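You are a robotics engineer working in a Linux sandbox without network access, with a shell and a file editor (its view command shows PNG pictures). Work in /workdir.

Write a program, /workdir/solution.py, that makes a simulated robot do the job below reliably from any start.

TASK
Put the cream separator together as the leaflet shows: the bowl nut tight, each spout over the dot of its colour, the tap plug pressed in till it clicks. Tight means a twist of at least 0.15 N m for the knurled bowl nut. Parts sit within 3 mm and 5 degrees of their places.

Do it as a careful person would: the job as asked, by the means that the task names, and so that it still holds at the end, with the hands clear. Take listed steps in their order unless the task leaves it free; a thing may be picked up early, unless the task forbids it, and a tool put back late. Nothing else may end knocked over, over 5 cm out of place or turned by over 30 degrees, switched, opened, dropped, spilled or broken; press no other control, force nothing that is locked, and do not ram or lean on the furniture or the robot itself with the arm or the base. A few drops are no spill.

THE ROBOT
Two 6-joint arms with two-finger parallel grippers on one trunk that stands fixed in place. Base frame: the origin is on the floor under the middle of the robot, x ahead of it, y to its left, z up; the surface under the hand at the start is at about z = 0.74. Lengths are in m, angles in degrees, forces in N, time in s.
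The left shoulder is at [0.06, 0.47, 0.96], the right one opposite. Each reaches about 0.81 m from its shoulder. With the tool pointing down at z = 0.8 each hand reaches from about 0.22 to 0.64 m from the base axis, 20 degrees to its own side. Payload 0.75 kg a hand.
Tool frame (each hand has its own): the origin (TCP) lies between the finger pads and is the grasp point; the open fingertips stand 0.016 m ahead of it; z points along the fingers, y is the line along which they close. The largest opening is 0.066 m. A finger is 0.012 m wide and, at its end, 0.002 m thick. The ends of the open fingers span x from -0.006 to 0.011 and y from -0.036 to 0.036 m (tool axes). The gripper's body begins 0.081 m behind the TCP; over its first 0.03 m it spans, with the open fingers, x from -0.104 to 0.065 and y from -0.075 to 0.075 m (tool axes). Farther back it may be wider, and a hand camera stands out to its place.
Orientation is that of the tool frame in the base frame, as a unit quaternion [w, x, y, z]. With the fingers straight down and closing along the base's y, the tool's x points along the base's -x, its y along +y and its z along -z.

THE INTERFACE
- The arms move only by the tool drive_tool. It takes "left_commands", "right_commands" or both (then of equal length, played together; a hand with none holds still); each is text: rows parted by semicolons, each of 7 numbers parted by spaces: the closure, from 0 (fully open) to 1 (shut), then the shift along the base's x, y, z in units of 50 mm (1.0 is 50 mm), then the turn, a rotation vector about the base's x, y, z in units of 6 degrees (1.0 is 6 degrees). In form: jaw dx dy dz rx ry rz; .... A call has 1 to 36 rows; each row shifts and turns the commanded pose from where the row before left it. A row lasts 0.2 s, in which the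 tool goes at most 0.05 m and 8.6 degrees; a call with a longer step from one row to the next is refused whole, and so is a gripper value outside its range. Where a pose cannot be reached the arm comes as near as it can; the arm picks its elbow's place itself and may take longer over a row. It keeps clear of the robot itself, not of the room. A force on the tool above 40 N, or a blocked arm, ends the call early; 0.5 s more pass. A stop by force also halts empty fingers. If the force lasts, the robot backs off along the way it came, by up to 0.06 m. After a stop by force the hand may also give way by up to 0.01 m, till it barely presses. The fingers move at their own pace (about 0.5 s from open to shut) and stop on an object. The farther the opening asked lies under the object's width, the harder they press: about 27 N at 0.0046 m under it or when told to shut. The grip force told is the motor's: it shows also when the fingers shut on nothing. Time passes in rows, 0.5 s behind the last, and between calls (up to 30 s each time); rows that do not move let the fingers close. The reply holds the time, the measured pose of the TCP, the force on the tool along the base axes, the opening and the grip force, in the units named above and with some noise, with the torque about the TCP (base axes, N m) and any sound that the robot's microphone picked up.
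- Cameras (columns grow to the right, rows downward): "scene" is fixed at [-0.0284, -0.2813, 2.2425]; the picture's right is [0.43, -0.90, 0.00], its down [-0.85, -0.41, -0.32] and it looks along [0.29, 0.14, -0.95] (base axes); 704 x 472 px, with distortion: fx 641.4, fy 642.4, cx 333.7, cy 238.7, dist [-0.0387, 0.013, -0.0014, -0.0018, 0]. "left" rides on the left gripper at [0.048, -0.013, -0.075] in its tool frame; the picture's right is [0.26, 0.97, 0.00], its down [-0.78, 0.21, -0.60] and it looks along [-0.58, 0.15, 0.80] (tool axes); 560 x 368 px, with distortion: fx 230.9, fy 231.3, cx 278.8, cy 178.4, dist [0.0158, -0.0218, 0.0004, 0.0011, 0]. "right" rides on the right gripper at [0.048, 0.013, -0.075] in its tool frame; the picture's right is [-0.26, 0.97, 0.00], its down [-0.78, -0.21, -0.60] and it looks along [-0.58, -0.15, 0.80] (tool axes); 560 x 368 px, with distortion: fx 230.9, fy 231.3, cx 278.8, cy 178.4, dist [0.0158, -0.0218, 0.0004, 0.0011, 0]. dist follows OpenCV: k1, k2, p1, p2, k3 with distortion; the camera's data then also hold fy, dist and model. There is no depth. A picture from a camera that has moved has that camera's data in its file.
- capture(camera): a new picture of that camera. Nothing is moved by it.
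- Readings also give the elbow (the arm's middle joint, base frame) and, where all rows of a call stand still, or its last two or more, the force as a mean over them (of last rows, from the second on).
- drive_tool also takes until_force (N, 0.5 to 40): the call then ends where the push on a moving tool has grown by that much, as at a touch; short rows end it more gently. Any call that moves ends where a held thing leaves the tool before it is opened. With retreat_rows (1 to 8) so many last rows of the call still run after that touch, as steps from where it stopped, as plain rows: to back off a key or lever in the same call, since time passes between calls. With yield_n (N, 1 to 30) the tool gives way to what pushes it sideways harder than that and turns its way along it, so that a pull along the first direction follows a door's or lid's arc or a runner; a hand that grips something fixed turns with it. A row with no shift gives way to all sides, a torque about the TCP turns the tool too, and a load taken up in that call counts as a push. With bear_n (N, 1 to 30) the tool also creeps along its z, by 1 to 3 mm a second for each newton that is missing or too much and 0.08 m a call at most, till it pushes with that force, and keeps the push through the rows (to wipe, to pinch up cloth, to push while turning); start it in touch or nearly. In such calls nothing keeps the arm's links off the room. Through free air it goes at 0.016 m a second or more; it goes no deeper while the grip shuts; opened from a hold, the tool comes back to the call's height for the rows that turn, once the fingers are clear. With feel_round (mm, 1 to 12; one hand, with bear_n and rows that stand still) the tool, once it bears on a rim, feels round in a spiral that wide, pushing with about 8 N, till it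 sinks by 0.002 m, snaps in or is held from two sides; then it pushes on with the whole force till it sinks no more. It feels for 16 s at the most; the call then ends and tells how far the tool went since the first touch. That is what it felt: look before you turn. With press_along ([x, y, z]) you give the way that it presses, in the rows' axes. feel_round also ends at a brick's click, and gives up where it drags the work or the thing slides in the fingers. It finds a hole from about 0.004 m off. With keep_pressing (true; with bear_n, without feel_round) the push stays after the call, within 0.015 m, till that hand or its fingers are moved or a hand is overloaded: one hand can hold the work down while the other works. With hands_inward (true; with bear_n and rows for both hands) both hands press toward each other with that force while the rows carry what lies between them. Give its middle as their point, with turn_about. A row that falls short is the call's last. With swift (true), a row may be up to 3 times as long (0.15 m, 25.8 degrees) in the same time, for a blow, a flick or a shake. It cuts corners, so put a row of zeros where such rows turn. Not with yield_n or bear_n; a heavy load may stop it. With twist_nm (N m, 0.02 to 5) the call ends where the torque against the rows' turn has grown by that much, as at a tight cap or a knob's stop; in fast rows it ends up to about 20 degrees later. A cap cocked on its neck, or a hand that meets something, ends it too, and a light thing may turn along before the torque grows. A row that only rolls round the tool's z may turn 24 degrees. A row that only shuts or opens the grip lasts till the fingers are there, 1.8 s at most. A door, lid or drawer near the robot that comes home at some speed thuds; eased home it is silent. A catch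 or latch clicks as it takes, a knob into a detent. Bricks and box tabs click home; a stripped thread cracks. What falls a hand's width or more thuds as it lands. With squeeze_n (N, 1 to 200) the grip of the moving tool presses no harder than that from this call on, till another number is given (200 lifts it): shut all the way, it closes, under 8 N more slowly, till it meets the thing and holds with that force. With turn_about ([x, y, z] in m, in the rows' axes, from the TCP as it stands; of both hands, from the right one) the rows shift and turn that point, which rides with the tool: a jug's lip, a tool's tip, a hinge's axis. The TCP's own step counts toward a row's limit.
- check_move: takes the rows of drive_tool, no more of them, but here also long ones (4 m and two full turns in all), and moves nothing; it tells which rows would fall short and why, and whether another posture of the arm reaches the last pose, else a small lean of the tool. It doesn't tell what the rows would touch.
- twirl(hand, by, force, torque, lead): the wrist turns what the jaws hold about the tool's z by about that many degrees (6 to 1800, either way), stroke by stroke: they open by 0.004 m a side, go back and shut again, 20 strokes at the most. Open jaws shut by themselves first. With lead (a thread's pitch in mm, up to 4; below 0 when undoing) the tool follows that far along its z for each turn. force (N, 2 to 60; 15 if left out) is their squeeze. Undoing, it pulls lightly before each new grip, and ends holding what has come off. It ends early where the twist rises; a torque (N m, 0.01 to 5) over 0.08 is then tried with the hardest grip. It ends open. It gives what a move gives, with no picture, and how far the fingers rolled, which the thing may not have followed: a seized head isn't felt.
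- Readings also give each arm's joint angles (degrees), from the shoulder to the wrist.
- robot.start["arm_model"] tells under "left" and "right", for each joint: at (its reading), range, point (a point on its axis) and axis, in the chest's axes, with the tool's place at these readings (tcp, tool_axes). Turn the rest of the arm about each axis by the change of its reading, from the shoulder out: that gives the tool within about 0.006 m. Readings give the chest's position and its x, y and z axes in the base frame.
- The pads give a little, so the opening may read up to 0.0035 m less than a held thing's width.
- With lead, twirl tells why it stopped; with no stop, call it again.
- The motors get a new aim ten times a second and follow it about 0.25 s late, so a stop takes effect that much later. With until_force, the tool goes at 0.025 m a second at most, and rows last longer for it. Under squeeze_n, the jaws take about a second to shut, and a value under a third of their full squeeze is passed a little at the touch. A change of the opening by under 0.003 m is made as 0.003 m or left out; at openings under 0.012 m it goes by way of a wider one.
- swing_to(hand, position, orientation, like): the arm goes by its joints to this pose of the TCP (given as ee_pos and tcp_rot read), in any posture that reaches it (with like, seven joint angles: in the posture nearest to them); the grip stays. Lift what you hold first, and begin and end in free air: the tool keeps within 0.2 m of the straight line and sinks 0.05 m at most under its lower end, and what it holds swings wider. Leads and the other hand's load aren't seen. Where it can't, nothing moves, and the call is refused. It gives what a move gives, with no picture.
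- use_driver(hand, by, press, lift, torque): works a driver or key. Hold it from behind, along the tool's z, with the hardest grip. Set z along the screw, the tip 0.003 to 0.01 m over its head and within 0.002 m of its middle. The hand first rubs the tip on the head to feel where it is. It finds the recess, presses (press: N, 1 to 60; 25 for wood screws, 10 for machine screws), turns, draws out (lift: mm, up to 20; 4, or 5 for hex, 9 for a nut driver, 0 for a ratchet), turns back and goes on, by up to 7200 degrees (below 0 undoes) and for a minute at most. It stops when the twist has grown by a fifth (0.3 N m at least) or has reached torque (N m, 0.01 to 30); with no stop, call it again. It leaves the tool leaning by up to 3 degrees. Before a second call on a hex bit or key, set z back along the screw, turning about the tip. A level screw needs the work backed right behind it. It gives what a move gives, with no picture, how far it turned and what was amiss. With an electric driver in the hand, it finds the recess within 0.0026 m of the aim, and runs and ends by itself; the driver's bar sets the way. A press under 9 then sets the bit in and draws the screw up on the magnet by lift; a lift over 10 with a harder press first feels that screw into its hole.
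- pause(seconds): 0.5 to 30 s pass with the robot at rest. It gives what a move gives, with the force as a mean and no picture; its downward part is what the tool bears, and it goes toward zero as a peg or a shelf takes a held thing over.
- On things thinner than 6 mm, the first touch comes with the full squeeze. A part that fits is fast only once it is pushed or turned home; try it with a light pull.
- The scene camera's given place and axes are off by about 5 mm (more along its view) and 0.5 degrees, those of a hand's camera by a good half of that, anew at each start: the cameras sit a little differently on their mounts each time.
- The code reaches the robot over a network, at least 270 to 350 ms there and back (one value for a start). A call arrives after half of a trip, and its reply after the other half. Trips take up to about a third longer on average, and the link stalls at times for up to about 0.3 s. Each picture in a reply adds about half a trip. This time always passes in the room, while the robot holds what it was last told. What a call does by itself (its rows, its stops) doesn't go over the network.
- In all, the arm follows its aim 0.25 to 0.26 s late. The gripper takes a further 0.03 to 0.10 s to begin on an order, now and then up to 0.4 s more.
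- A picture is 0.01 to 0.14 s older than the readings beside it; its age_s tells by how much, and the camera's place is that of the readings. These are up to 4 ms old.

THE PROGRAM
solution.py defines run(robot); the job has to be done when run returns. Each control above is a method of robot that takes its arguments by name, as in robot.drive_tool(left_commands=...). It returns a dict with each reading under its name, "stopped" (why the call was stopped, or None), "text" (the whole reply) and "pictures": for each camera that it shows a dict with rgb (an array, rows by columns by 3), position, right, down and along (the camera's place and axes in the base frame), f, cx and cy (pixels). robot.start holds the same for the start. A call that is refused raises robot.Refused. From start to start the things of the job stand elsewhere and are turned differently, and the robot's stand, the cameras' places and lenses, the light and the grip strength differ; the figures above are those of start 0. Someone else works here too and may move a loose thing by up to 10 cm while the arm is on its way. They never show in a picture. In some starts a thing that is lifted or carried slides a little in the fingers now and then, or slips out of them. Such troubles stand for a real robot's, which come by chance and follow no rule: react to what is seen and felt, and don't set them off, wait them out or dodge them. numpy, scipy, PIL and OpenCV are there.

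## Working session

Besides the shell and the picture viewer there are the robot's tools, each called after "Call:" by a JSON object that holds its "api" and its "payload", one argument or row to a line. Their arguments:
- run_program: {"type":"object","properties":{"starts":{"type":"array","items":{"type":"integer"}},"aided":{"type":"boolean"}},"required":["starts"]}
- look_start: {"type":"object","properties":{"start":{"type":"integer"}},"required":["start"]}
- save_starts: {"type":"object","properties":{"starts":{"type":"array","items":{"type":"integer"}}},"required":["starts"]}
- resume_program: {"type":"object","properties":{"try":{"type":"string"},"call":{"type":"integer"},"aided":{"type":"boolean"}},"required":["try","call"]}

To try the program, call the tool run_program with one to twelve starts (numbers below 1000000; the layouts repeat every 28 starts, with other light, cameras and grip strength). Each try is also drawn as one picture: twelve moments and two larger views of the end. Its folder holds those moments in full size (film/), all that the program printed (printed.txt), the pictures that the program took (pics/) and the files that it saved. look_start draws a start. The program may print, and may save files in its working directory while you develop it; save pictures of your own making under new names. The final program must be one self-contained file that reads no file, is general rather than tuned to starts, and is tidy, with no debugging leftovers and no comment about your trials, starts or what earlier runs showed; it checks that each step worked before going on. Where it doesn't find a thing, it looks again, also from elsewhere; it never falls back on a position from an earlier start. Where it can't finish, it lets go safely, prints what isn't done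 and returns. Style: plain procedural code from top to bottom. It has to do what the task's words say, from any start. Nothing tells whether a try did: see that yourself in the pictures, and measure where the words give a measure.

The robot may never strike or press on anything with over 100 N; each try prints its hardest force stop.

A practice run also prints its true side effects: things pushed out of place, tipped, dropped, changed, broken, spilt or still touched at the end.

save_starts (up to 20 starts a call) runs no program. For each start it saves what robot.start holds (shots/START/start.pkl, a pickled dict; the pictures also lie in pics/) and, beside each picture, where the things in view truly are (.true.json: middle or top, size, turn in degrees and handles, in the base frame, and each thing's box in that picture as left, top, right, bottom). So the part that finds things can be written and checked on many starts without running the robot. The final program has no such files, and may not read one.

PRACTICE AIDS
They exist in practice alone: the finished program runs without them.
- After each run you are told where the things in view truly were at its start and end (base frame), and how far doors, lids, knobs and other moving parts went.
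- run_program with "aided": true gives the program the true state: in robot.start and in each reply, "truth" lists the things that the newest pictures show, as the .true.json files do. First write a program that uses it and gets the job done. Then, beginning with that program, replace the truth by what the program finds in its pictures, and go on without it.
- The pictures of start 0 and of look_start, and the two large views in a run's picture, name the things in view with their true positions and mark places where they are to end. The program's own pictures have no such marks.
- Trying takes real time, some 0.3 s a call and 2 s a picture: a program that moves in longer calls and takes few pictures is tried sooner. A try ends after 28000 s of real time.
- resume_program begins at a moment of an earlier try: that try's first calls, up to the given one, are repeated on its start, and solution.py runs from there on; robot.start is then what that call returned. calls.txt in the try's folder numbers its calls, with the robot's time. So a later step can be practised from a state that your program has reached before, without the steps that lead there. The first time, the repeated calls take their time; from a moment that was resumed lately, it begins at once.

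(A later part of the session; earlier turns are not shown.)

```bash
cd /workdir; cat src/j_* src/k_*
```

```text
# ---------------------------------------------------------------- watching the machine

# What a part goes onto; how high over the table its foot is when it is home, when it clears the machine,
# when it begins to fit and when it is let go; and how far off centre it may then be. All in mm.
Seat = collections.namedtuple('Seat', 'onto home clear entry release slack')
SEATS = {'base': Seat('stand', 88, 126, 112, 90.5, 2.5), 'ring': Seat('base', 92.8, 187, 99, 98, 1.2),
         **{name: Seat('base', 98 + 4 * index, 187, 151, 110 + 4 * index, 3) for index, name in enumerate(DISCS)},
         'top disc': Seat('base', 122, 187, 151, 130, 3), 'hood': Seat('base', 97.8, 187, 128, 100.5, 2.5),
         'nut': Seat('base', 173, 189, 177, 176.2, 1.1), 'blue spout': Seat('stand', 89, 190, 97, 93.5, 2.5),
         'yellow spout': Seat('blue spout', 139, 190, 147, 143, 2.5), 'chamber': Seat('yellow spout', 173, 194, 181, 177, 2.5),
         'float': Seat('chamber', 184, 230, 190, 187, 1.8), 'tank': Seat('chamber', 211, 234, 219, 215, 2.5),
         'plug': Seat('tank', 223, 305, 237, 226.5, 2.5)}
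CUPS = ['blue spout', 'yellow spout', 'chamber', 'tank']


def seat_of(name, height=None):
    """A part's pose when it is home, or straight above that. The cups have play and are kept toward the spindle."""
    stand, seat = pose_of('stand'), SEATS[name]
    below = pose_of(seat.onto)[:3, 3]
    rise = (seat.home if height is None else height) - (SEATS[seat.onto].home if seat.onto in SEATS else 0)
    inward = np.clip(stand[:2, 3] - below[:2], -0.4 * MM, 0.4 * MM) * (name in CUPS)
    yaw = np.arctan2(DOTS[name][1], DOTS[name][0]) if name in DOTS else 0
    return frame(below + np.r_[inward, rise * MM], stand[:3, :3] @ about_z(yaw))


def misfit(name, height=None):
    """How far a part is from home: sideways and upward in mm, tilted and turned in degrees."""
    T = invert(seat_of(name, height)) @ pose_of(name)
    turned = np.arctan2(T[1, 0], T[0, 0]) if name in DOTS else 0
    return np.array([np.hypot(*T[:2, 3]) / MM, T[2, 3] / MM, np.arccos(min(T[2, 2], 1)) / DEG, turned / DEG])


def mounted(name):
    return known(name) and THINGS[name]['parent'] == 'stand'


def tower():
    """The stand and those parts on it that may still show."""
    parts = [name for name in SEATS if mounted(name)]
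    cups = [name for name in parts if SEATS[name].onto not in ('stand', 'base') or name in DOTS]
    return ['stand'] + (cups if len(cups) > 1 else [name for name in parts if name == 'base' or name in parts[-2:]])


def shown_edges(view, name, T):
    """The edge points of a thing at the pose T that a view would show, in the thing's own frame."""
    seen = invert(camera_pose(view)) @ T
    points = visible_edges(view, THINGS[name]['kind'], seen, 8.0)[0]
    return points[uncovered(view, name, carry(seen, points))]


def pipe_merit(view, name, T=None):
    points = shown_edges(view, name, pose_of(name) if T is None else T)
    return np.log((np.hypot(points[:, 0], points[:, 1]) > 0.08).sum() + 2) + 0.5 * np.log(len(points) + 5)


def seat_merit(view, name):
    """How much a view shows of a part's seat, of the machine below it and of the spouts' pipes."""
    below = sum(len(shown_edges(view, part, pose_of(part))) for part in tower() if part != name)
    pipes = sum(pipe_merit(view, spout) for spout in DOTS if mounted(spout))
    pipes += 2 * pipe_merit(view, name, seat_of(name, SEATS[name].entry)) if name in DOTS else 0
    return np.log(len(shown_edges(view, name, seat_of(name))) + 5) + 0.6 * np.log(below + 20) + 0.2 * pipes


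def take_post(hand, middle, size, merit, busy=()):
    """Sends a hand where its view of a place has most merit, clear of the other hand and its poses of work."""
    other = other_hand(hand)
    busy_joints = [ARMS[other]['q']] + [q for q in (readings_for(other, T) for T in busy) if q is not None]
    ahead = np.arctan2(*(middle - shoulder(hand))[1::-1])
    posts = [tool_pose(hand)] if ARMS[hand]['jaw'] == 0 else []
    stays, ARMS[hand]['jaw'], choices = len(posts), 0.0, []
    for distance, tilt, azimuth in itertools.product((0.17, 0.23), (42, 26, 10, 58), (0, -25, 25, -55, 55)):
        R = leaning(ahead + azimuth * DEG, tilt * DEG)
        posts.append(frame(middle - R @ carry(camera_mount(hand), (distance + size) * np.array([0, -0.24, 0.97])), R))
    for index, T in enumerate(posts):
        if index - stays in (15, 20) and len(choices) > 4:
            break
        q = readings_for(hand, T)
        if posture_cost(q) < np.inf and arm_room(hand, [q])[0] > 0.02 and arms_apart(hand, [q], busy_joints)[0] > 0.026:
            view = blank_view(hand, q)
            view['other_hand'] = (busy[0] if busy else tool_pose(other)), view['other_hand'][1]
            choices.append((merit(view) - 0.15 * posture_cost(q) + 0.35 * (index < stays), index))
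    for _, index in sorted(choices, reverse=True):
        if index < stays:
            return
        if arch(hand, readings_for(hand, posts[index]))[1] < 6 * MM:
            note('post', hand, index, len(choices))  #dbg
            return travel(hand, posts[index])
    note('no post', hand)  #dbg
    park(hand)


def face_seat(hand, name, busy=()):
    size = max(footprint(name)[1], footprint(SEATS[name].onto)[1])
    take_post(hand, seat_of(name)[:3, 3] + 0.02 * UP, size, lambda view: seat_merit(view, name), busy)


def loosen(name, spread, pivot=None):
    """Allows for a thing having shifted by so much, and turned about a point, since it was last seen."""
    thing = THINGS[name]
    steps = np.eye(6) if pivot is None else step_twists(np.eye(3), pivot - thing['T'][:3, 3])
    STATE['P'][np.ix_(thing['slot'], thing['slot'])] += steps * np.square(spread) @ steps.T


def loosen_turn(name, angle, pivot):
    """Allows for a held thing having swung about a line through a point, along its own axis."""
    thing = THINGS[name]
    step = step_twists(np.eye(3), pivot - thing['T'][:3, 3])[:, 3:] @ thing['T'][:3, 2] * angle
    STATE['P'][np.ix_(thing['slot'], thing['slot'])] += np.outer(step, step)


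def loosen_cups():
    """Whatever touches the cups may slide them within their play and spin them."""
    for level, name in enumerate(filter(mounted, CUPS), 1):
        loosen(name, spread_of(0.45 * np.sqrt(level), 0.1, 0.1, 3 if name in DOTS else 0))


def hunt(view, name, pivot, least=0.45, shift=3, tip=4):
    """Fits a thing that may have shifted and tipped about a point by more than a single fit would find."""
    thing, start = THINGS[name], THINGS[name]['T']
    steps = step_twists(np.eye(3), pivot - start[:3, 3]) * np.repeat([shift * MM, tip * DEG], 3)
    loosen(name, np.repeat([1.2 * MM, 1.5 * DEG], 3), pivot)
    best = -np.inf, start
    for index, guess in enumerate(np.random.default_rng(0).normal(size=(60, 6)) @ steps.T):
        thing['T'] = nudged(start, guess) if index % 3 == 2 or 0 < index < 20 else nudged(best[1], 0.5 * guess * (index > 0))
        fit = fit_pose(view, name)
        if fit is not None and fit['shown'] > 0.2:
            T = thing['T'] @ invert(fit['prior']) @ fit['T']
            strayed = np.linalg.norm(np.linalg.solve(steps, difference(T, start)))
            best = max(best, (fit['quality'] - 0.015 * strayed, T), key=lambda trial: trial[0])
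    thing['T'] = best[1] if best[0] > least - 0.03 else start
    loosen(name, np.repeat([2 * MM, 2 * DEG], 3), pivot)
    return track(view, name, least, 1)


def view_machine(hand, skip=None):
    """Takes a picture and measures in it what shows of the machine."""
    view = photograph(hand)
    fits = [track(view, name) for name in tower() if name != skip]
    view['fits'] = [f and round(float(f['quality']), 2) for f in fits]  #dbg
    return view


def watch(hand, name):
    """Measures a part against the machine in one picture."""
    before = misfit(name)  #dbg
    view = view_machine(hand, name)
    fit = fit_pose(view, name)
    if fit and fit['count'] > 100 and fit['quality'] < 0.4:
        fit = hunt(view, name, THINGS[name]['T'][:3, 3], 0.5, 5)
        note('watch hunts', fit and fit['quality'])  #dbg
    else:
        fit = accept(view, name, fit, 0.4)
    note('watch', hand[0], name, fit and fit['quality'], view['fits'], before, misfit(name))  #dbg


# ---------------------------------------------------------------- taking and setting down


def adopt(name, parent):
    believe(name, invert(pose_of(parent)) @ pose_of(name), np.zeros(6), parent)


def holds(hand, grip):
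    return 0.3 * grip.width < ARMS[hand]['width'] / MM < grip.width + 3


def sight(hand, name):
    """Measures how the part lies in the hand, and what shows of the machine behind it."""
    thing, view = THINGS[name], photograph(hand)
    pad = pad_point(thing['grip'])
    before = thing['T']  #dbg
    demand(holds(hand, thing['grip']), 'it has slipped out')
    loosen(name, np.r_[np.full(3, 0.7 * MM), np.full(3, 1 * DEG)], pad)
    fit = fit_pose(view, name)
    if fit is not None and fit['quality'] > 0.9 * thing['clarity'] and fit['surprise'] < 20:
        fit = accept(view, name, fit, 0.45)
    else:
        fit = hunt(view, name, pad)
    demand(fit, 'it does not show in the hand')
    thing['clarity'] = fit['quality']
    fits = [track(view, other) for other in tower()]
    note('sight', name, fit['quality'], 'moved', difference(thing['T'], before) / np.repeat([MM, DEG], 3), [f and round(float(f['quality']), 2) for f in fits], 'w', ARMS[hand]['width'] / MM)  #dbg


def missing():
    return [name for name in SEATS if name in THINGS and THINGS[name]['lost']]


def track_lying_plug(view):
    """Measures the plug as it rests on the table or the plate, whichever way round it fits better."""
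    centre, axis, trials = footprint('plug')[0], pose_of('plug')[:3, 2], []
    for yaw in np.arctan2(axis[1], axis[0]) + np.array([0, np.pi]):
        T = lying_plug(centre, yaw)
        for _ in range(2):
            believe('plug', T, loose_spread('plug', 4))
            fit = fit_pose(view, 'plug')
            if fit:
                step = STATE['P'] @ predict(view, 'plug')[1].T @ fit['pull']
                T = nudged(T, step[THINGS['plug']['slot']])
                T = lying_plug(carry(T, 41 * MM * UP), np.arctan2(T[1, 2], T[0, 2]))
        trials.append((fit['quality'] - 0.05 * len(trials) if fit else 0, T))
    note('plug ways', [round(float(t[0]), 2) for t in trials])  #dbg
    believe('plug', max(trials, key=lambda trial: trial[0])[1], loose_spread('plug', 3))
    return track(view, 'plug', 0.36)


def look_at(hand, name):
    """Measures a part that is about to be gripped, or finds it gone."""
    view = photograph(hand)
    track_neighbours(view, name)
    loosen(name, loose_spread(THINGS[name]['kind'], 2))
    before = pose_of(name)  #dbg
    fit = track_lying_plug(view) if name == 'plug' and not mounted(name) else track(view, name)
    note('take look', name, fit and fit['quality'], difference(pose_of(name), before) / np.repeat([MM, DEG], 3))  #dbg
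    THINGS[name]['lost'] = not fit
    demand(not missing(), 'a part is no longer where it was')


def draw_out(hand, rise):
    """Moves what the hand holds sideways, where something overhangs it."""
    T, balls, best = shifted(tool_pose(hand), 6 * MM * UP), moving_balls(hand), (-np.inf, None)
    for slide in [np.zeros(3)] + [size * way[:3, 0] for size in (0.03, 0.06) for way in TURNS[::2]]:
        parts = np.linspace(0.2, 1, 5)[:, None]
        poses = [shifted(T, shift) for shift in np.r_[parts * slide, slide + parts * rise * UP]]
        if all(within_limits(readings_for(hand, pose)) for pose in poses):
            merit = np.minimum(gaps(poses, balls), 4 * MM).sum() - 0.08 * np.linalg.norm(slide)
            best = max(best, (merit, slide), key=lambda choice: choice[0])
    if np.any(best[1]):
        note('draw out', best[1] / MM)  #dbg
        glide(hand, T, 0.006)
        glide(hand, shifted(T, best[1]), 0.006)


def take(name, plan):
    """Looks at a part from near by, grips it and lifts it."""
    hand, grip, thing = plan['hand'], plan['grip'], THINGS[name]
    pad, T = pad_point(grip), pose_of(name) @ plan['pick']
    loose = not mounted(name)
    rise = 0.05 if loose else (SEATS[name].clear - SEATS[name].home) * MM
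    ARMS[hand]['jaw'] = 1 - grip.opening * MM / OPENING
    make_way(hand, [backed(T, 0.055), T, shifted(T, rise * UP)])
    travel(hand, backed(T, 0.055))
    look_at(hand, name)
    glide(hand, backed(pose_of(name) @ plan['pick'], 0.025))
    look_at(hand, name)
    T = pose_of(name) @ plan['pick']
    settle(hand, backed(T, 0.025), pad, 2.5 * MM, 4 * MM)
    glide(hand, T, 0.008)
    settle(hand, T, pad, 1.3 * MM, 1.3 * MM)
    amiss = carry(T, pad) - carry(tool_pose(hand), pad)  #dbg
    set_jaw(hand, 0)
    note('closed', amiss / MM, 'after', (carry(T, pad) - carry(tool_pose(hand), pad)) / MM, 'width', ARMS[hand]['width'] / MM, ARMS[hand]['squeeze'])  #dbg
    thing.update(grip=grip, clarity=np.inf, origin=pose_of(name) if loose else thing['origin'])
    adopt(name, hand)
    demand(holds(hand, grip), 'the grip missed it')
    gripped = carry(plan['pick'], pad)
    place = carry(thing['T'], gripped) * [1, 0, 1]
    if name == 'plug':
        axis = thing['T'][:3, 2]
        swing = np.cross(axis, [0, -np.sign(axis[1]), 0])
        thing['T'][:3, :3] = turn(swing / (np.linalg.norm(swing) + 1e-9) * np.arcsin(abs(axis[1]))) @ thing['T'][:3, :3]
    thing['T'][:3, 3] = place - thing['T'][:3, :3] @ gripped
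    if name in DOTS:
        loosen_turn(name, 4 * DEG, pad)
        loosen_turn(name, 3 * DEG, thing['T'][:3, 3])
    if name == 'plug' and loose:
        draw_out(hand, rise)
    glide(hand, shifted(tool_pose(hand), rise * UP), 0.01)


def tool_for(name, goal, place):
    """The tool's pose that brings the held part to a goal, about as planned."""
    in_hand = THINGS[name]['T']
    M = place[:3, :3] @ in_hand[:3, :3]
    yaw = 0 if name in DOTS else np.arctan2(M[1, 0] - M[0, 1], M[0, 0] + M[1, 1])
    return goal @ frame(R=about_z(yaw)) @ invert(in_hand)


def sink(hand, T):
    """Goes down slowly to a pose, making up for any sideways error first."""
    level = shifted(T, (tool_pose(hand)[2, 3] - T[2, 3]) * UP)
    move(hand, line(hand, level)[-1:] + line(hand, T, 0.004, level), free=False)


def way_off(name, T, parent):
    """Where the hand goes when it has let go at a pose: back along its fingers, or from a rim up till it is clear."""
    rise = max(45, (SEATS[name].clear - SEATS[name].release) * (parent == 'stand')) * MM
    return shifted(T, rise * UP) if THINGS[name]['grip'].radius else backed(T, 0.05)


def let_go(name, parent):
    hand = THINGS[name]['parent']
    adopt(name, parent)
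    set_jaw(hand, THINGS[name]['grip'].release * MM)
    glide(hand, way_off(name, tool_pose(hand), parent), 0.01)


def put(name, plan):
    """Brings the held part over the machine and lowers it. Where it meets an edge, it goes up and is aimed afresh."""
    hand, grip, seat = plan['hand'], plan['grip'], SEATS[name]
    watcher = other_hand(hand)
    over = lambda height: tool_for(name, seat_of(name, height), plan['place'])
    sight(hand, name)
    make_way(hand, [over(seat.clear + 6)])
    travel(hand, over(seat.clear + 6))
    sight(hand, name)
    busy = [over(height) for height in np.linspace(seat.release, seat.clear, 5)] + [way_off(name, over(seat.release), 'stand')]
    face_seat(watcher, name, busy)
    watch(watcher, name)
    if seat.clear - seat.entry > 25:
        glide(hand, over(seat.clear))
    if name in DOTS:
        glide(hand, over(seat.entry + 12))
        seek_pipe([watcher], name)
        face_seat(watcher, name, busy)
    first = max(seat.entry - 4, seat.release)
    for attempt in range(10):
        glide(hand, over(seat.entry + 4), 0.008)
        if attempt % 3 == 0:
            sight(hand, name)
        watch(watcher, name)
        for height in np.linspace(first, seat.release, int(np.ceil((first - seat.release) / 12)) + 1):
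            sink(hand, over(height))
            note('down to', height - seat.home, difference(pose_of(name), seat_of(name))[:3] / MM, STATE['reply'][hand + '_contact_force'])  #dbg
            if misfit(name)[1] + seat.home > height + 2.5:
                break
        demand(holds(hand, grip), 'it has slipped out')
        loosen(name, np.r_[np.full(3, 0.4 * MM), np.full(3, 0.7 * DEG)], pad_point(grip))
        watch(watcher, name)
        off, above, tilt, turned = misfit(name)
        fingers_free = name != 'ring' or above + seat.home > seat.release - 1.3
        if above + seat.home < seat.release + 2.5 and fingers_free and off < seat.slack and tilt < 3 and abs(turned) < 2 + attempt:
            return
    raise RuntimeError('it does not go in')


def set_down(name, goal, place):
    """Sets the held part down on the table."""
    hand = THINGS[name]['parent']
    over = lambda height: tool_for(name, shifted(goal, height * UP), place)
    make_way(hand, [over(0.05), over(0)])
    travel(hand, over(0.05))
    track_neighbours(photograph(hand))
    glide(hand, over(8 * MM))
    sink(hand, over(0))
    relax(hand)
    let_go(name, None)
    believe(name, goal, loose_spread(THINGS[name]['kind'], 3))


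def put_back(name):
    """Takes the held part up and back to where it came from."""
    thing = THINGS[name]
    hand, off = thing['parent'], pose_of(name)[:3, 3] - seat_of(name, SEATS[name].clear + 6)[:3, 3]
    if np.hypot(*off[:2]) < 0.03 and off[2] < 0:
        glide(hand, shifted(tool_pose(hand), -off[2] * UP), 0.008)
    places = [way @ invert(thing['T']) for way in (TURNS[:1] if name in DOTS else TURNS)]
    costs = visit_costs(hand, [name], [thing['origin'] @ place for place in places], 0.05, thing['grip'].release * MM)
    set_down(name, thing['origin'], places[costs.argmin()])


def foreseen(name, plan, *arguments):
    """Makes a plan for a part as things will stand when all that goes before it is home."""
    earlier = list(SEATS)[:list(SEATS).index(name)]
    waiting = {other: THINGS[other]['T'] for other in earlier if known(other) and not mounted(other)}
    for other in waiting:
        THINGS[other]['T'] = seat_of(other)
    holds = plan(name, *arguments)
    for other, T in waiting.items():
        THINGS[other]['T'] = T
    return holds


def homing(name):
    """The holds that can bring a part home."""
    seat = SEATS[name]
    return placing(name, all_holds(THINGS[name]['kind']), seat_of(name, seat.release), (seat.clear - seat.release) * MM)


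def free_spots(name):
    """Empty places on the table, first those that both hands reach best."""
    spots = table_grid(0.02).reshape(-1, 3)
    spots = spots[(np.abs(spots - pose_of('stand')[:3, 3] - [0.03, 0, 0]) < [0.19, 0.4, 1]).all(1)]
    radius = 0.055 if name == 'plug' else 0.125 if name in DOTS else footprint(name)[1] + 0.02
    angles = np.arange(16) * np.pi / 8
    probes = np.concatenate([np.c_[r * np.cos(angles), r * np.sin(angles), np.full(16, z), np.zeros(16)]
                             for r in (0.1 * radius, 0.55 * radius, radius) for z in (0.006, 0.03, 0.06)])
    spots = spots[gaps([frame(spot) for spot in spots], probes, [name]) > 5.5 * MM]
    chosen = []
    for spot in sorted(spots, key=lambda spot: max(np.linalg.norm(spot - shoulder(hand)) for hand in SIDE)):
        if all(np.linalg.norm(spot - other) > 0.055 for other in chosen):
            chosen.append(spot)
    return chosen


def plan_relay(name, homeward, limit):
    """A move to a place on the table from which a part goes home more easily, if there is one."""
    kind, best = THINGS[name]['kind'], None
    goals = [THINGS[name]['origin']] if kind in RACK_LEVEL and 'origin' in THINGS[name] else []
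    for spot, yaw in itertools.product(free_spots(name), np.arange(6) * np.pi / 3 if name == 'plug' or name in DOTS else [0]):
        goals.append(lying_plug(spot, yaw) if name == 'plug' else frame(spot, about_z(yaw)))
    picks = picking(name, all_holds(kind), pose_of(name))
    for goal in goals if picks else ():
        onward = foreseen(name, picking, homeward, goal, limit - picks[0]['cost'] / 2 - 0.5)
        moves = onward and placing(name, picks, goal, 0.05, 2 * (limit - onward[0]['cost']))
        if moves:
            best, limit = dict(moves[0], goal=goal), onward[0]['cost'] + moves[0]['cost'] / 2
            best['onward'] = onward[0]['cost'], onward[0]['hand'][0], onward[0]['tilt']  #dbg
    return best


def move_aside(name, plan):
    take(name, plan)
    THINGS[name]['origin'] = plan['goal']
    sight(plan['hand'], name)
    set_down(name, plan['goal'], plan['place'])


def plan_shove():
    """A push with shut fingertips on the collar or the head of the lying plug, after which it is easier to grip."""
    ends, best = carry(pose_of('plug'), np.outer([16, 73], UP) * MM), {'cost': np.inf}
    balls = thing_balls('plug', frame())
    for end, radius in (0, 7.6 * MM), (1, 12 * MM):
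        leans, spot = [], ends[end] - 0.3 * radius * UP
        for hand, tilt, aside, roll in itertools.product(SIDE, range(10, 61, 10), range(-60, 61, 15), TURNS):
            R = leaning(np.arctan2(*(spot - shoulder(hand))[1::-1]) + aside * DEG, tilt * DEG) @ roll[:3, :3]
            T = frame(spot - R @ [PAD_X, 0, FINGERTIP[2]], R)
            if posture_cost(readings_for(hand, T)) < 8 and gaps([T], hand_balls(0), ['plug'])[0] > -2 * MM:
                leans.append((hand, T))
        for way, length, aside in itertools.product(TURNS, (0.035, 0.06), (0, -0.9 * radius, 0.9 * radius)):
            moved, stops = ends.copy(), [way[:3, :3] @ [along, aside, 0] for along in (-radius - 8 * MM, 0, length - radius)]
            moved[end] += length * way[:3, 0]
            yaw = np.arctan2(*(moved[1] - moved[0])[1::-1])
            goal = lying_plug(moved[end] + (25, -32)[end] * MM * about_z(yaw)[:, 0], yaw)
            by_shoulder = end and way[:3, 0] @ pose_of('plug')[:3, 2] > 0.95
            if bool(aside) != by_shoulder or gaps([goal], balls, ['plug'])[0] < -4 * MM:
                continue
            cost, hand, T = min(((max(visit_costs(hand, ['plug'] * (step > 0), [shifted(T, stop)], 0, 0)[0] for step, stop in enumerate(stops)), hand, T)
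                                 for hand, T in leans), key=lambda choice: choice[0], default=(np.inf, None, None))
            if cost < best['cost']:
                freedom = gaps([shifted(goal, 0.03 * UP)], balls, ['plug'])[0]
                cost += min([hold['cost'] for hold in picking('plug', all_holds('plug'), goal, 15)] + [20 - freedom / (5 * MM)])
                note('shove option', end, way[:2, 0], length, hand, cost, freedom / MM)  #dbg
                best = min(best, {'cost': cost, 'hand': hand, 'poses': [shifted(T, stop) for stop in stops], 'goal': goal}, key=lambda plan: plan['cost'])
    return 'hand' in best and best


def shove_plug(plan):
    """Pushes the plug out of a corner where no grip reaches it, and finds it again."""
    hand, (start, _, end) = plan['hand'], plan['poses']
    note('push', hand, plan['cost'], (end[:3, 3] - start[:3, 3]) / MM, start[:3, 2] * 100)  #dbg
    ARMS[hand]['jaw'] = 1.0
    make_way(hand, [backed(start, 0.05), start, end])
    travel(hand, backed(start, 0.05))
    track_neighbours(photograph(hand), 'plug')
    glide(hand, start, 0.008)
    settle(hand, start, FINGERTIP, 2 * MM, 1.5 * MM)
    believe('plug', plan['goal'], np.zeros(6))
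    THINGS['plug']['lost'] = True
    glide(hand, end, 0.003)
    glide(hand, backed(end, 0.05), 0.008)
    demand(search('plug'), 'the plug is nowhere to be seen')


def bring_within_reach(name):
    """Moves a part to another place on the table if it is hard to bring home from where it lies."""
    homeward = foreseen(name, homing)
    for _ in range(4):
        direct = min((hold['cost'] for hold in foreseen(name, picking, homeward, pose_of(name))), default=np.inf)
        plan = homeward and direct > homeward[0]['cost'] + 4 and plan_relay(name, homeward, direct - 1)
        if plan:
            note('relay', name, plan['hand'], plan['tilt'], plan['grip'].height, plan['cost'], plan['onward'], plan['goal'][:3, 3] / MM)  #dbg
            move_aside(name, plan)
        shove = not plan and direct == np.inf and name == 'plug' and plan_shove()
        if not shove:
            return
        shove_plug(shove)
```

```bash
cd /workdir; cat src/l_* src/m_* src/n_* src/z_*
```

```text
# ---------------------------------------------------------------- checking and setting right

FORK = 0.04


def is_home(name, height):
    """Whether a part sits in its place. Till it is pressed, the plug stands loosely in the tap."""
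    off, above, tilt, _ = misfit(name, height)
    limits = {'ring': (2.6, 2.6, 2.3), 'float': (2.8, 4, 5), 'plug': (4, 6, 18)}.get(name, (2.8, 2, 3))
    return mounted(name) and (np.abs([off, above, tilt]) < limits).all()


def inspect(name, hands=('left', 'right'), height=None):
    """Measures a part that has been let go on the machine, from both sides where there is any doubt; is it home?"""
    below = pose_of(SEATS[name].onto)
    T = frame(below[:3, 3], turn(np.cross(pose_of('stand')[:3, 2], below[:3, 2]))) @ frame(-below[:3, 3]) @ seat_of(name, height)
    believe(name, invert(pose_of('stand')) @ T, spread_of(1.5, 1.5, 4 if name == 'plug' else 1.5, 4 if name in DOTS else 0), 'stand')
    loosen_cups()
    seen = False
    for hand in hands:
        face_seat(hand, name)
        view = view_machine(hand, name)
        fit = name in DOTS and fit_pipe(view, name, 0.55) or track(view, name, 0.55) or hunt(view, name, THINGS[name]['T'][:3, 3], 0.45, 4, 6)
        seen = seen or fit is not None
        note('inspect', hand[0], name, fit and fit['quality'], view['fits'], misfit(name))  #dbg
        if seen and is_home(name, height):
            break
    THINGS[name]['lost'] = not seen
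    return is_home(name, height)


def fit_pipe(view, name, least=0.4):
    """Measures a spout with its turn, helped by its colour where it has swung far; None if the pipe does not show."""
    thing, start = THINGS[name], THINGS[name]['T']
    loosen_turn(name, 3 * DEG, start[:3, 3])
    swung, sureness = pipe_yaw(view, name, pose_of(name), 100)
    for yaw in [swung, 0] if sureness > 0.55 else [0]:
        thing['T'] = start @ frame(R=about_z(yaw))
        fit = fit_pose(view, name)
        note('pipe', view['hand'][0], name, yaw / DEG, float(sureness), fit and (round(float(fit['quality']), 2), len(fit['outlying']), round(float(fit['outlying'].sum()), 1)))  #dbg
        if fit and len(fit['outlying']) > 14 and fit['outlying'].mean() > 0.5 and accept(view, name, fit, least):
            note('turned', name, misfit(name))  #dbg
            return fit


def see_pipe(hand, name):
    return fit_pipe(view_machine(hand, name), name)


def seek_pipe(hands, name):
    """Measures a spout's turn from where the hands are, else from wherever its pipe shows best."""
    for hand, reach in itertools.product(hands, (None, 0.03, 0.11)):
        if reach:
            take_post(hand, carry(pose_of(name), [0.06, 0, 0.03]), reach, lambda view: pipe_merit(view, name))
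        if pipe_merit(blank_view(hand, ARMS[hand]['q'], ARMS[hand]['width']), name) > 4.7 and see_pipe(hand, name):
            return True
    return False


def measure_spout(name):
    """How many degrees a spout is off its dot. It is looked at first from the side that it points to."""
    demand(seek_pipe(sorted(SIDE, key=lambda hand: -SIDE[hand] * DOTS[name][1]), name), 'the pipe of the %s does not show' % name)
    return misfit(name)[3]


def orbit(hand, axis, grip, start, end, drop=0.0, pace=8 * DEG, **options):
    """Leads a grip round an upright axis from one angle to another."""
    parts = eased(int(abs(end - start) / pace) + 2)
    path = [readings_for(hand, axis @ frame(-part * drop * UP, about_z(start + part * (end - start))) @ grip) for part in parts]
    demand(all(q is not None for q in path), 'the arm cannot reach there')
    return follow(hand, path, **options)


def turn_spout(name, goal):
    """Straddles a spout's pipe with open fingers and pushes it with one of them toward an angle from its dot."""
    axis, turned, best = seat_of(name), misfit(name)[3] * DEG, (np.inf,)
    for hand, tilt, aside, step in itertools.product(SIDE, range(0, 81, 10), np.array([0, -25, 25]) * DEG, (40 * DEG, 15 * DEG)):
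        R = leaning(np.pi + aside, tilt * DEG)
        fork = frame(carry(SHAPES[name][1]['place'], 0.104 * UP) - R @ [PAD_X, 0, 8 * MM], R)
        play = np.sign(turned) * (FORK / 2 * np.cos(aside) - 9 * MM * abs(np.sin(aside)) - 7 * MM) / 0.11
        end = turned - np.clip(turned - goal, -step, step)
        poses = [axis @ frame(R=about_z(yaw)) @ fork for yaw in np.linspace(turned, end - play, 3)]
        cost = visit_costs(hand, [name], poses, 0.005, FORK).max() + abs(aside) / (15 * DEG) + abs(end - goal) / (10 * DEG)
        best = min(best, (cost, hand, fork, end, play), key=lambda choice: choice[0])
    demand(best[0] < np.inf, 'no hand reaches the pipe of the ' + name)
    _, hand, fork, end, play = best
    T = axis @ frame(R=about_z(turned)) @ fork
    note('turn spout', name, hand, turned / DEG, end / DEG, play / DEG, best[0])  #dbg
    ARMS[hand]['jaw'] = 1 - FORK / OPENING
    make_way(hand, [backed(T, 0.045), T, axis @ frame(R=about_z(end - play)) @ fork])
    travel(hand, backed(T, 0.045))
    see_pipe(hand, name)
    axis, turned = seat_of(name), misfit(name)[3] * DEG
    glide(hand, axis @ frame(R=about_z(turned)) @ fork, 0.008)
    start, stop = turned, end - play
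    for _ in range(3):
        reply = orbit(hand, axis, fork, start, stop, 0, 2 * DEG, free=False)
        demand(not reply['stopped'], reply['stopped'])
        THINGS[name]['T'] = THINGS[name]['T'] @ frame(R=about_z(end - misfit(name)[3] * DEG))
        loosen_cups()
        short = end - misfit(name)[3] * DEG if see_pipe(hand, name) else 0
        if not 1.5 * DEG < -short * np.sign(play) < 8 * DEG:
            break
        start, stop = stop, stop + short
    orbit(hand, axis, fork, stop, stop + 0.7 * play, 0, 2 * DEG, free=False)
    glide(hand, backed(tool_pose(hand), 0.045), 0.01)


def set_spouts():
    """Turns the spouts that are on the machine over their dots. The lower one takes the upper one along."""
    for attempt in range(8):
        turns = {name: measure_spout(name) for name in DOTS if mounted(name)}
        astray = [name for name in turns if abs(turns[name]) > 3.4 + 0.1 * attempt]
        if not astray:
            return
        apart = turns['blue spout'] - list(turns.values())[-1]
        turn_spout(astray[0], apart / 2 * DEG if abs(apart) < 4 and 'blue spout' in astray else 0)
        demand(inspect(list(filter(mounted, CUPS))[-1]), 'a cup has jumped out of its seat')
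    raise RuntimeError('a spout stays off its dot')


def clicked():
    return 'snap' in STATE['heard'] or 'click' in STATE['heard']


def press_plug():
    """Presses on the plug's head with shut fingertips, harder by steps, till it clicks."""
    head, best = lambda: carry(pose_of('plug'), 0.082 * UP), (np.inf,)
    demand(inspect('plug'), 'the plug does not stand in the tap')
    if clicked():
        return
    for hand, tilt, aside in itertools.product(SIDE, range(10, 61, 10), np.array([0, -20, 20]) * DEG):
        R = leaning(np.arctan2(*(head() - shoulder(hand))[1::-1]) + aside, tilt * DEG)
        cost = visit_costs(hand, ['plug'], [frame(head() - R @ FINGERTIP, R)], 0.03, 0)[0] + (tilt / 40) ** 2 + abs(aside) / (20 * DEG)
        best = min(best, (cost, hand, R), key=lambda choice: choice[0])
    demand(best[0] < np.inf, 'no hand reaches the plug')
    _, hand, R = best
    over = lambda height: frame(head() + height * UP - R @ FINGERTIP, R)
    note('press with', hand, best[0], float(np.arccos(-R[2, 2]) / DEG))  #dbg
    ARMS[hand]['jaw'] = 1.0
    make_way(hand, [over(0.03), over(0)])
    travel(hand, over(0.03))
    view_machine(hand)
    glide(hand, over(6 * MM), 0.008)
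    settle(hand, over(6 * MM), FINGERTIP, 2 * MM, 3 * MM)
    sink(hand, over(0))
    q, point, lean = ARMS[hand]['q'], head(), (seat_of('plug')[:3, 3] - head()) * [1, 1, 0]
    for force in range(5, 58, 4):
        reply = press(hand, q, point, force, lean * (force > 5))
        note('press', force, (carry(tool_pose(hand), FINGERTIP) - point) / MM, reply[hand + '_contact_force'], reply['stopped'], STATE['heard'])  #dbg
        if reply['stopped'] or clicked():
            break
    relax(hand)
    glide(hand, shifted(tool_pose(hand), 0.03 * UP), 0.008)
    demand(clicked(), 'the plug does not click')
    demand(inspect('tank'), 'a cup has jumped out of its seat')


# ---------------------------------------------------------------- the nut

PITCH = 1.5 * MM
HOOD_TOP = 164
TWIST = 0.2
NECK_GRIP = Grip(0, 61.3, 12, 50, 30.5, 46, (-90, -85, -80, -75, -70, -65, 75, 85))
NUT_GRIP = Grip(0, 10.5, 11.5, 42, 28.4, 38, range(-50, 51, 10))


def nut_gap():
    """How far the nut still is over the hood."""
    return misfit('nut', HOOD_TOP)[1] * MM


def plan_strokes():
    """Grips for one hand to hold the bowl still and for the other to turn the nut far at a go."""
    best = {'merit': -np.inf}
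    bowl, nut = seat_of('hood'), seat_of('nut', HOOD_TOP)
    holds = [way @ grip_pose(NECK_GRIP, tilt) for tilt in NECK_GRIP.tilts for way in TURNS]
    for hand in SIDE:
        hold_costs = visit_costs(other_hand(hand), ['hood', 'nut'], [bowl @ hold for hold in holds], 0.01, NECK_GRIP.opening * MM)
        able = [index for index in hold_costs.argsort()[:40] if hold_costs[index] < np.inf]
        for tilt in NUT_GRIP.tilts if able else ():
            grips = [way @ grip_pose(NUT_GRIP, tilt) for way in TURNS[::-1]]
            poses = [nut @ grip for grip in grips]
            room = apart(poses, hand_balls(NUT_GRIP.release * MM), [bowl @ holds[index] for index in able], hand_balls(NECK_GRIP.width * MM))
            costs = np.where(room > -1 * MM, 2 * np.exp(-np.maximum(room, -1 * MM) / (3 * MM)), np.inf) + hold_costs[able]
            costs += visit_costs(hand, ['hood', 'nut'], poses, 0.01, NUT_GRIP.release * MM)[:, None]
            worst = costs
            for steps in range(1, 11):
                worst = np.maximum(worst, np.roll(costs, -steps, 0))
                first, hold = np.unravel_index(worst.argmin(), worst.shape)
                merit = np.log(steps) - 0.3 * worst.min() - abs(tilt - 5) / 80
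                if merit > best['merit']:
                    joints = np.array([readings_for(hand, poses[(first + step) % len(poses)]) for step in range(steps + 1)])
                    if np.abs(np.diff(joints, axis=0)).max() < 40 * DEG:
                        best = {'merit': merit, 'hand': hand, 'grip': grips[first], 'stroke': steps * 15 * DEG, 'hold': holds[able[hold]]}
                        best['tilt'] = tilt, NECK_GRIP.tilts[able[hold] // 24], round(float(worst.min()), 1), round(1e3 * float(np.roll(room[:, hold], -first)[:steps + 1].min()), 1)  #dbg
    demand('hand' in best, 'the hands cannot reach it together')
    return best


def pinch_neck(hand, hold):
    """Grips the hood by its neck, between its cone and the nut. The opening tells where the fingers have met it."""
    ARMS[hand]['jaw'] = 1 - NECK_GRIP.opening * MM / OPENING
    make_way(hand, [backed(seat_of('hood') @ hold, 0.06), seat_of('hood') @ hold])
    travel(hand, backed(seat_of('hood') @ hold, 0.06))
    view_machine(hand)
    glide(hand, backed(seat_of('hood') @ hold, 0.025), 0.008)
    view_machine(hand)
    T = seat_of('hood') @ hold
    for _ in range(4):
        glide(hand, T, 0.008)
        settle(hand, T, pad_point(NECK_GRIP), 1.2 * MM, 0.8 * MM)
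        set_jaw(hand, 0)
        wide = ARMS[hand]['width'] / MM - NECK_GRIP.width
        note('neck', wide, ARMS[hand]['squeeze'], (carry(tool_pose(hand), pad_point(NECK_GRIP)) - carry(T, pad_point(NECK_GRIP))) / MM)  #dbg
        if abs(wide) < 2.2:
            return
        set_jaw(hand, NECK_GRIP.opening * MM)
        T = shifted(T, np.sign(wide) * 1.5 * MM * UP)
    raise RuntimeError('the grip misses the neck of the hood')


def bear_down(hand):
    """The base under the hood is kept from spinning only while the hood is pressed on it."""
    reply = press(hand, ARMS[hand]['q'], carry(tool_pose(hand), pad_point(NECK_GRIP)), 9, np.zeros(3))
    demand(not reply['stopped'], reply['stopped'])


def nut_axis():
    return seat_of('nut', HOOD_TOP + nut_gap() / MM)


def turn_grip(hand, axis, grip, start, end):
    """Leads the hand round the nut and down its thread. Tells the twist that the wrist then feels."""
    reply = orbit(hand, axis @ frame(PITCH * start / (2 * np.pi) * UP), grip, start, end, PITCH * (start - end) / (2 * np.pi), free=False)
    demand(not reply['stopped'], reply['stopped'])
    return -tool_pose(hand)[:3, 2] @ reply[hand + '_wrist_torque']


def stroke_nut(hand, grip, idle):
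    """Grips the nut, turns it on and goes back; near the hood it goes by steps. Has the twist risen well over the idle one?"""
    axis, angle, tight = nut_axis(), 0, False
    settle(hand, axis @ grip, pad_point(NUT_GRIP), 1.3 * MM, 1.2 * MM)
    set_jaw(hand, 0)
    demand(holds(hand, NUT_GRIP), 'the grip missed it')
    rises = []  #dbg
    for end, free_twist in idle if nut_gap() < 3.5 * MM else idle[-1:]:
        rise, angle = turn_grip(hand, axis, grip, angle, end) - free_twist, end
        rises.append(rise)  #dbg
        if rise > TWIST:
            rise, angle = turn_grip(hand, axis, grip, angle, end - 8 * DEG) - free_twist, end - 8 * DEG
            rises.append(rise)  #dbg
            tight = rise > TWIST
            if tight:
                break
    note('stroke', angle / DEG, 'gap', nut_gap() / MM, 'torque', rise, 'w', ARMS[hand]['width'] / MM, 'hold', ARMS[other_hand(hand)]['width'] / MM, ARMS[other_hand(hand)]['squeeze'], None, STATE['heard'], np.round(rises, 2).tolist())  #dbg
    set_jaw(hand, NUT_GRIP.release * MM)
    drop = np.clip(nut_gap(), 0, -PITCH * angle / (2 * np.pi))
    THINGS['nut']['T'] = shifted(THINGS['nut']['T'], -drop * UP)
    if not tight:
        back = orbit(hand, axis, grip, angle, 0, drop)
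        demand(not back['stopped'], back['stopped'])
    return tight


def tighten():
    """One hand holds the bowl, which would spin, while the other runs the nut down till its twist rises."""
    plan = plan_strokes()
    hand, helper, grip = plan['hand'], other_hand(plan['hand']), plan['grip']
    note('strokes', hand, plan['tilt'], plan['stroke'] / DEG, plan['merit'])  #dbg
    pinch_neck(helper, plan['hold'])
    bear_down(helper)
    ARMS[hand]['jaw'] = 1 - NUT_GRIP.opening * MM / OPENING
    travel(hand, backed(nut_axis() @ grip, 0.04))
    view_machine(hand, 'nut')
    angles, above = np.linspace(0, -plan['stroke'], int(plan['stroke'] / (21 * DEG)) + 2), shifted(nut_axis(), 0.012 * UP)
    glide(hand, above @ grip, 0.008)
    idle = [(end, turn_grip(hand, above, grip, start, end)) for start, end in zip(angles, angles[1:])]
    note('idle', np.round([twist for _, twist in idle], 2).tolist())  #dbg
    orbit(hand, above, grip, angles[-1], 0)
    glide(hand, nut_axis() @ grip, 0.008)
    turns = max(nut_gap(), 0) / PITCH + 2
    tight = any(stroke_nut(hand, grip, idle) for _ in range(int(turns * 2 * np.pi / plan['stroke'])))
    glide(hand, backed(tool_pose(hand), 0.045), 0.01)
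    park(hand)
    relax(helper)
    set_jaw(helper, NECK_GRIP.release * MM)
    glide(helper, backed(tool_pose(helper), 0.06), 0.01)
    note('tight', tight, nut_gap() / MM, misfit('hood'))  #dbg
    demand(inspect('nut', (helper, hand), HOOD_TOP), 'it does not run down')
    demand(tight, 'its twist does not rise')


# ---------------------------------------------------------------- the job

def find_missing():
    for name in missing():
        demand(search(name), 'the %s is nowhere to be seen' % name)


def fit_part(name):
    """One try at bringing a part home from where it is."""
    if (name not in THINGS or THINGS[name]['parent'] == 'stand') and inspect(name):
        return
    find_missing()
    if not mounted(name):
        bring_within_reach(name)
    plans = picking(name, homing(name), pose_of(name))
    demand(plans, 'no hand can bring it home')
    plan = plans[0]
    note('plan', name, plan['hand'], int(plan['tilt']), plan['cost'])  #dbg
    forget_load(name)
    take(name, plan)
    if name == 'plug':
        STATE['heard'] = ''
    put(name, plan)
    let_go(name, 'stand')
    demand(inspect(name, (other_hand(plan['hand']), plan['hand'])), 'it does not sit right')
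    if name == 'hood':
        for inner in filter(mounted, DISCS + ['top disc', 'ring']):
            del THINGS[inner]


def forget_load(name):
    """The float rides in the chamber and the plug in the tank; they are looked for again when those are back."""
    load = {'chamber': 'float', 'tank': 'plug'}.get(name)
    if load in THINGS and THINGS[load]['parent'] == 'stand':
        del THINGS[load]


def take_off(name):
    """Takes a cup off the machine and back to its place on the table."""
    forget_load(name)
    goal = THINGS[name]['origin']
    plans = placing(name, picking(name, all_holds(name), pose_of(name)), goal, 0.05)
    demand(plans, 'no hand can take off the ' + name)
    note('take off', name, plans[0]['hand'], plans[0]['cost'])  #dbg
    move_aside(name, dict(plans[0], goal=goal))


def mend_stack(fitted):
    """Where a cup has jumped out of its seat, takes off what lies on it and builds up again."""
    cups = [name for name in CUPS if name in fitted]
    on_machine = lambda name: THINGS[name]['parent'] == 'stand'
    if not cups or on_machine(cups[-1]) and inspect(cups[-1]):
        return
    first = next((name for name in cups if not (on_machine(name) and inspect(name))), cups[-1])
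    note('MEND from', first)  #dbg
    upper = list(filter(on_machine, CUPS[CUPS.index(first) + 1:]))
    for name in upper:
        inspect(name)
    for name in filter(mounted, reversed(upper)):
        take_off(name)
    for name in fitted[fitted.index(first):]:
        fit_part(name)


def lay_out_plug():
    """The cups will be in the way later, so a plug that lies badly is moved before they go on."""
    find_missing()
    bring_within_reach('plug')


def draw_back(hand):
    """Opens an empty hand a little and takes it out of any tight place."""
    if arm_room(hand, [ARMS[hand]['q']])[0] < 15 * MM or ARMS[hand]['jaw'] == 1:
        set_jaw(hand, max(ARMS[hand]['width'] + 0.012, 0.02))
        T = tool_pose(hand)
        ways = [line(hand, goal, 0.008) for goal in (backed(T, 0.06), shifted(T, 0.06 * UP))]
        move(hand, max(filter(None, ways), key=lambda way: np.minimum(arm_room(hand, way), 10 * MM).mean(), default=None))


def free_hands():
    """Empties the hands after a try that went wrong."""
    for hand in SIDE:
        relax(hand)
    for hand in sorted(SIDE, key=lambda hand: -tool_pose(hand)[2, 3]):
        name = held_by(hand)
        if name and holds(hand, THINGS[name]['grip']):
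            put_back(name)
            continue
        if name:
            over_machine = np.linalg.norm((pose_of(name) - pose_of('stand'))[:2, 3]) < 0.04
            adopt(name, 'stand' if over_machine else None)
            THINGS[name]['lost'] = True
        draw_back(hand)


def persist(step, names, fitted):
    """Does a step; where that goes wrong, it frees the hands, sees to the parts fitted so far and tries again."""
    for attempt in range(6):
        try:
            if attempt:
                free_hands()
                mend_stack(fitted)
            return step(*names)
        except Exception as error:
            trouble = error
            import traceback; note('TROUBLE', step.__name__, names, str(error), '' if isinstance(error, RuntimeError) else traceback.format_exc()); print(step.__name__, *names, error)  #dbg
            photograph('left'); photograph('right')  #dbg
    raise trouble


def steps():
    """The job in the leaflet's order: what each step is to achieve, the step and its part."""
    for name in SEATS:
        if name == 'blue spout':
            yield 'bring the plug within reach', lay_out_plug, ()
        yield 'fit the ' + name, fit_part, (name,)
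        if name == 'nut':
            yield 'tighten the nut', tighten, ()
        if name == 'plug':
            yield 'press in the plug', press_plug, ()
        if name in DOTS or name == 'plug':
            yield 'set the spouts over their dots', set_spouts, ()


def run(robot):
    start_up(robot)
    to_do, fitted = [('find the parts', survey, ())] + list(steps()), []
    try:
        while to_do:
            _, step, names = to_do[0]
            persist(step, names, fitted)
            fitted += names
            to_do.pop(0)
    except Exception as trouble:
        print('Stopped: %s. Not done: %s.' % (trouble, ', '.join(dict.fromkeys(aim for aim, _, _ in to_do))))
    for clear_away, arguments in (free_hands, ()), (park, ('right',)), (park, ('left',)):
        try:
            clear_away(*arguments)
        except Exception as trouble:
            print('The hands may not be clear: %s.' % trouble)
```

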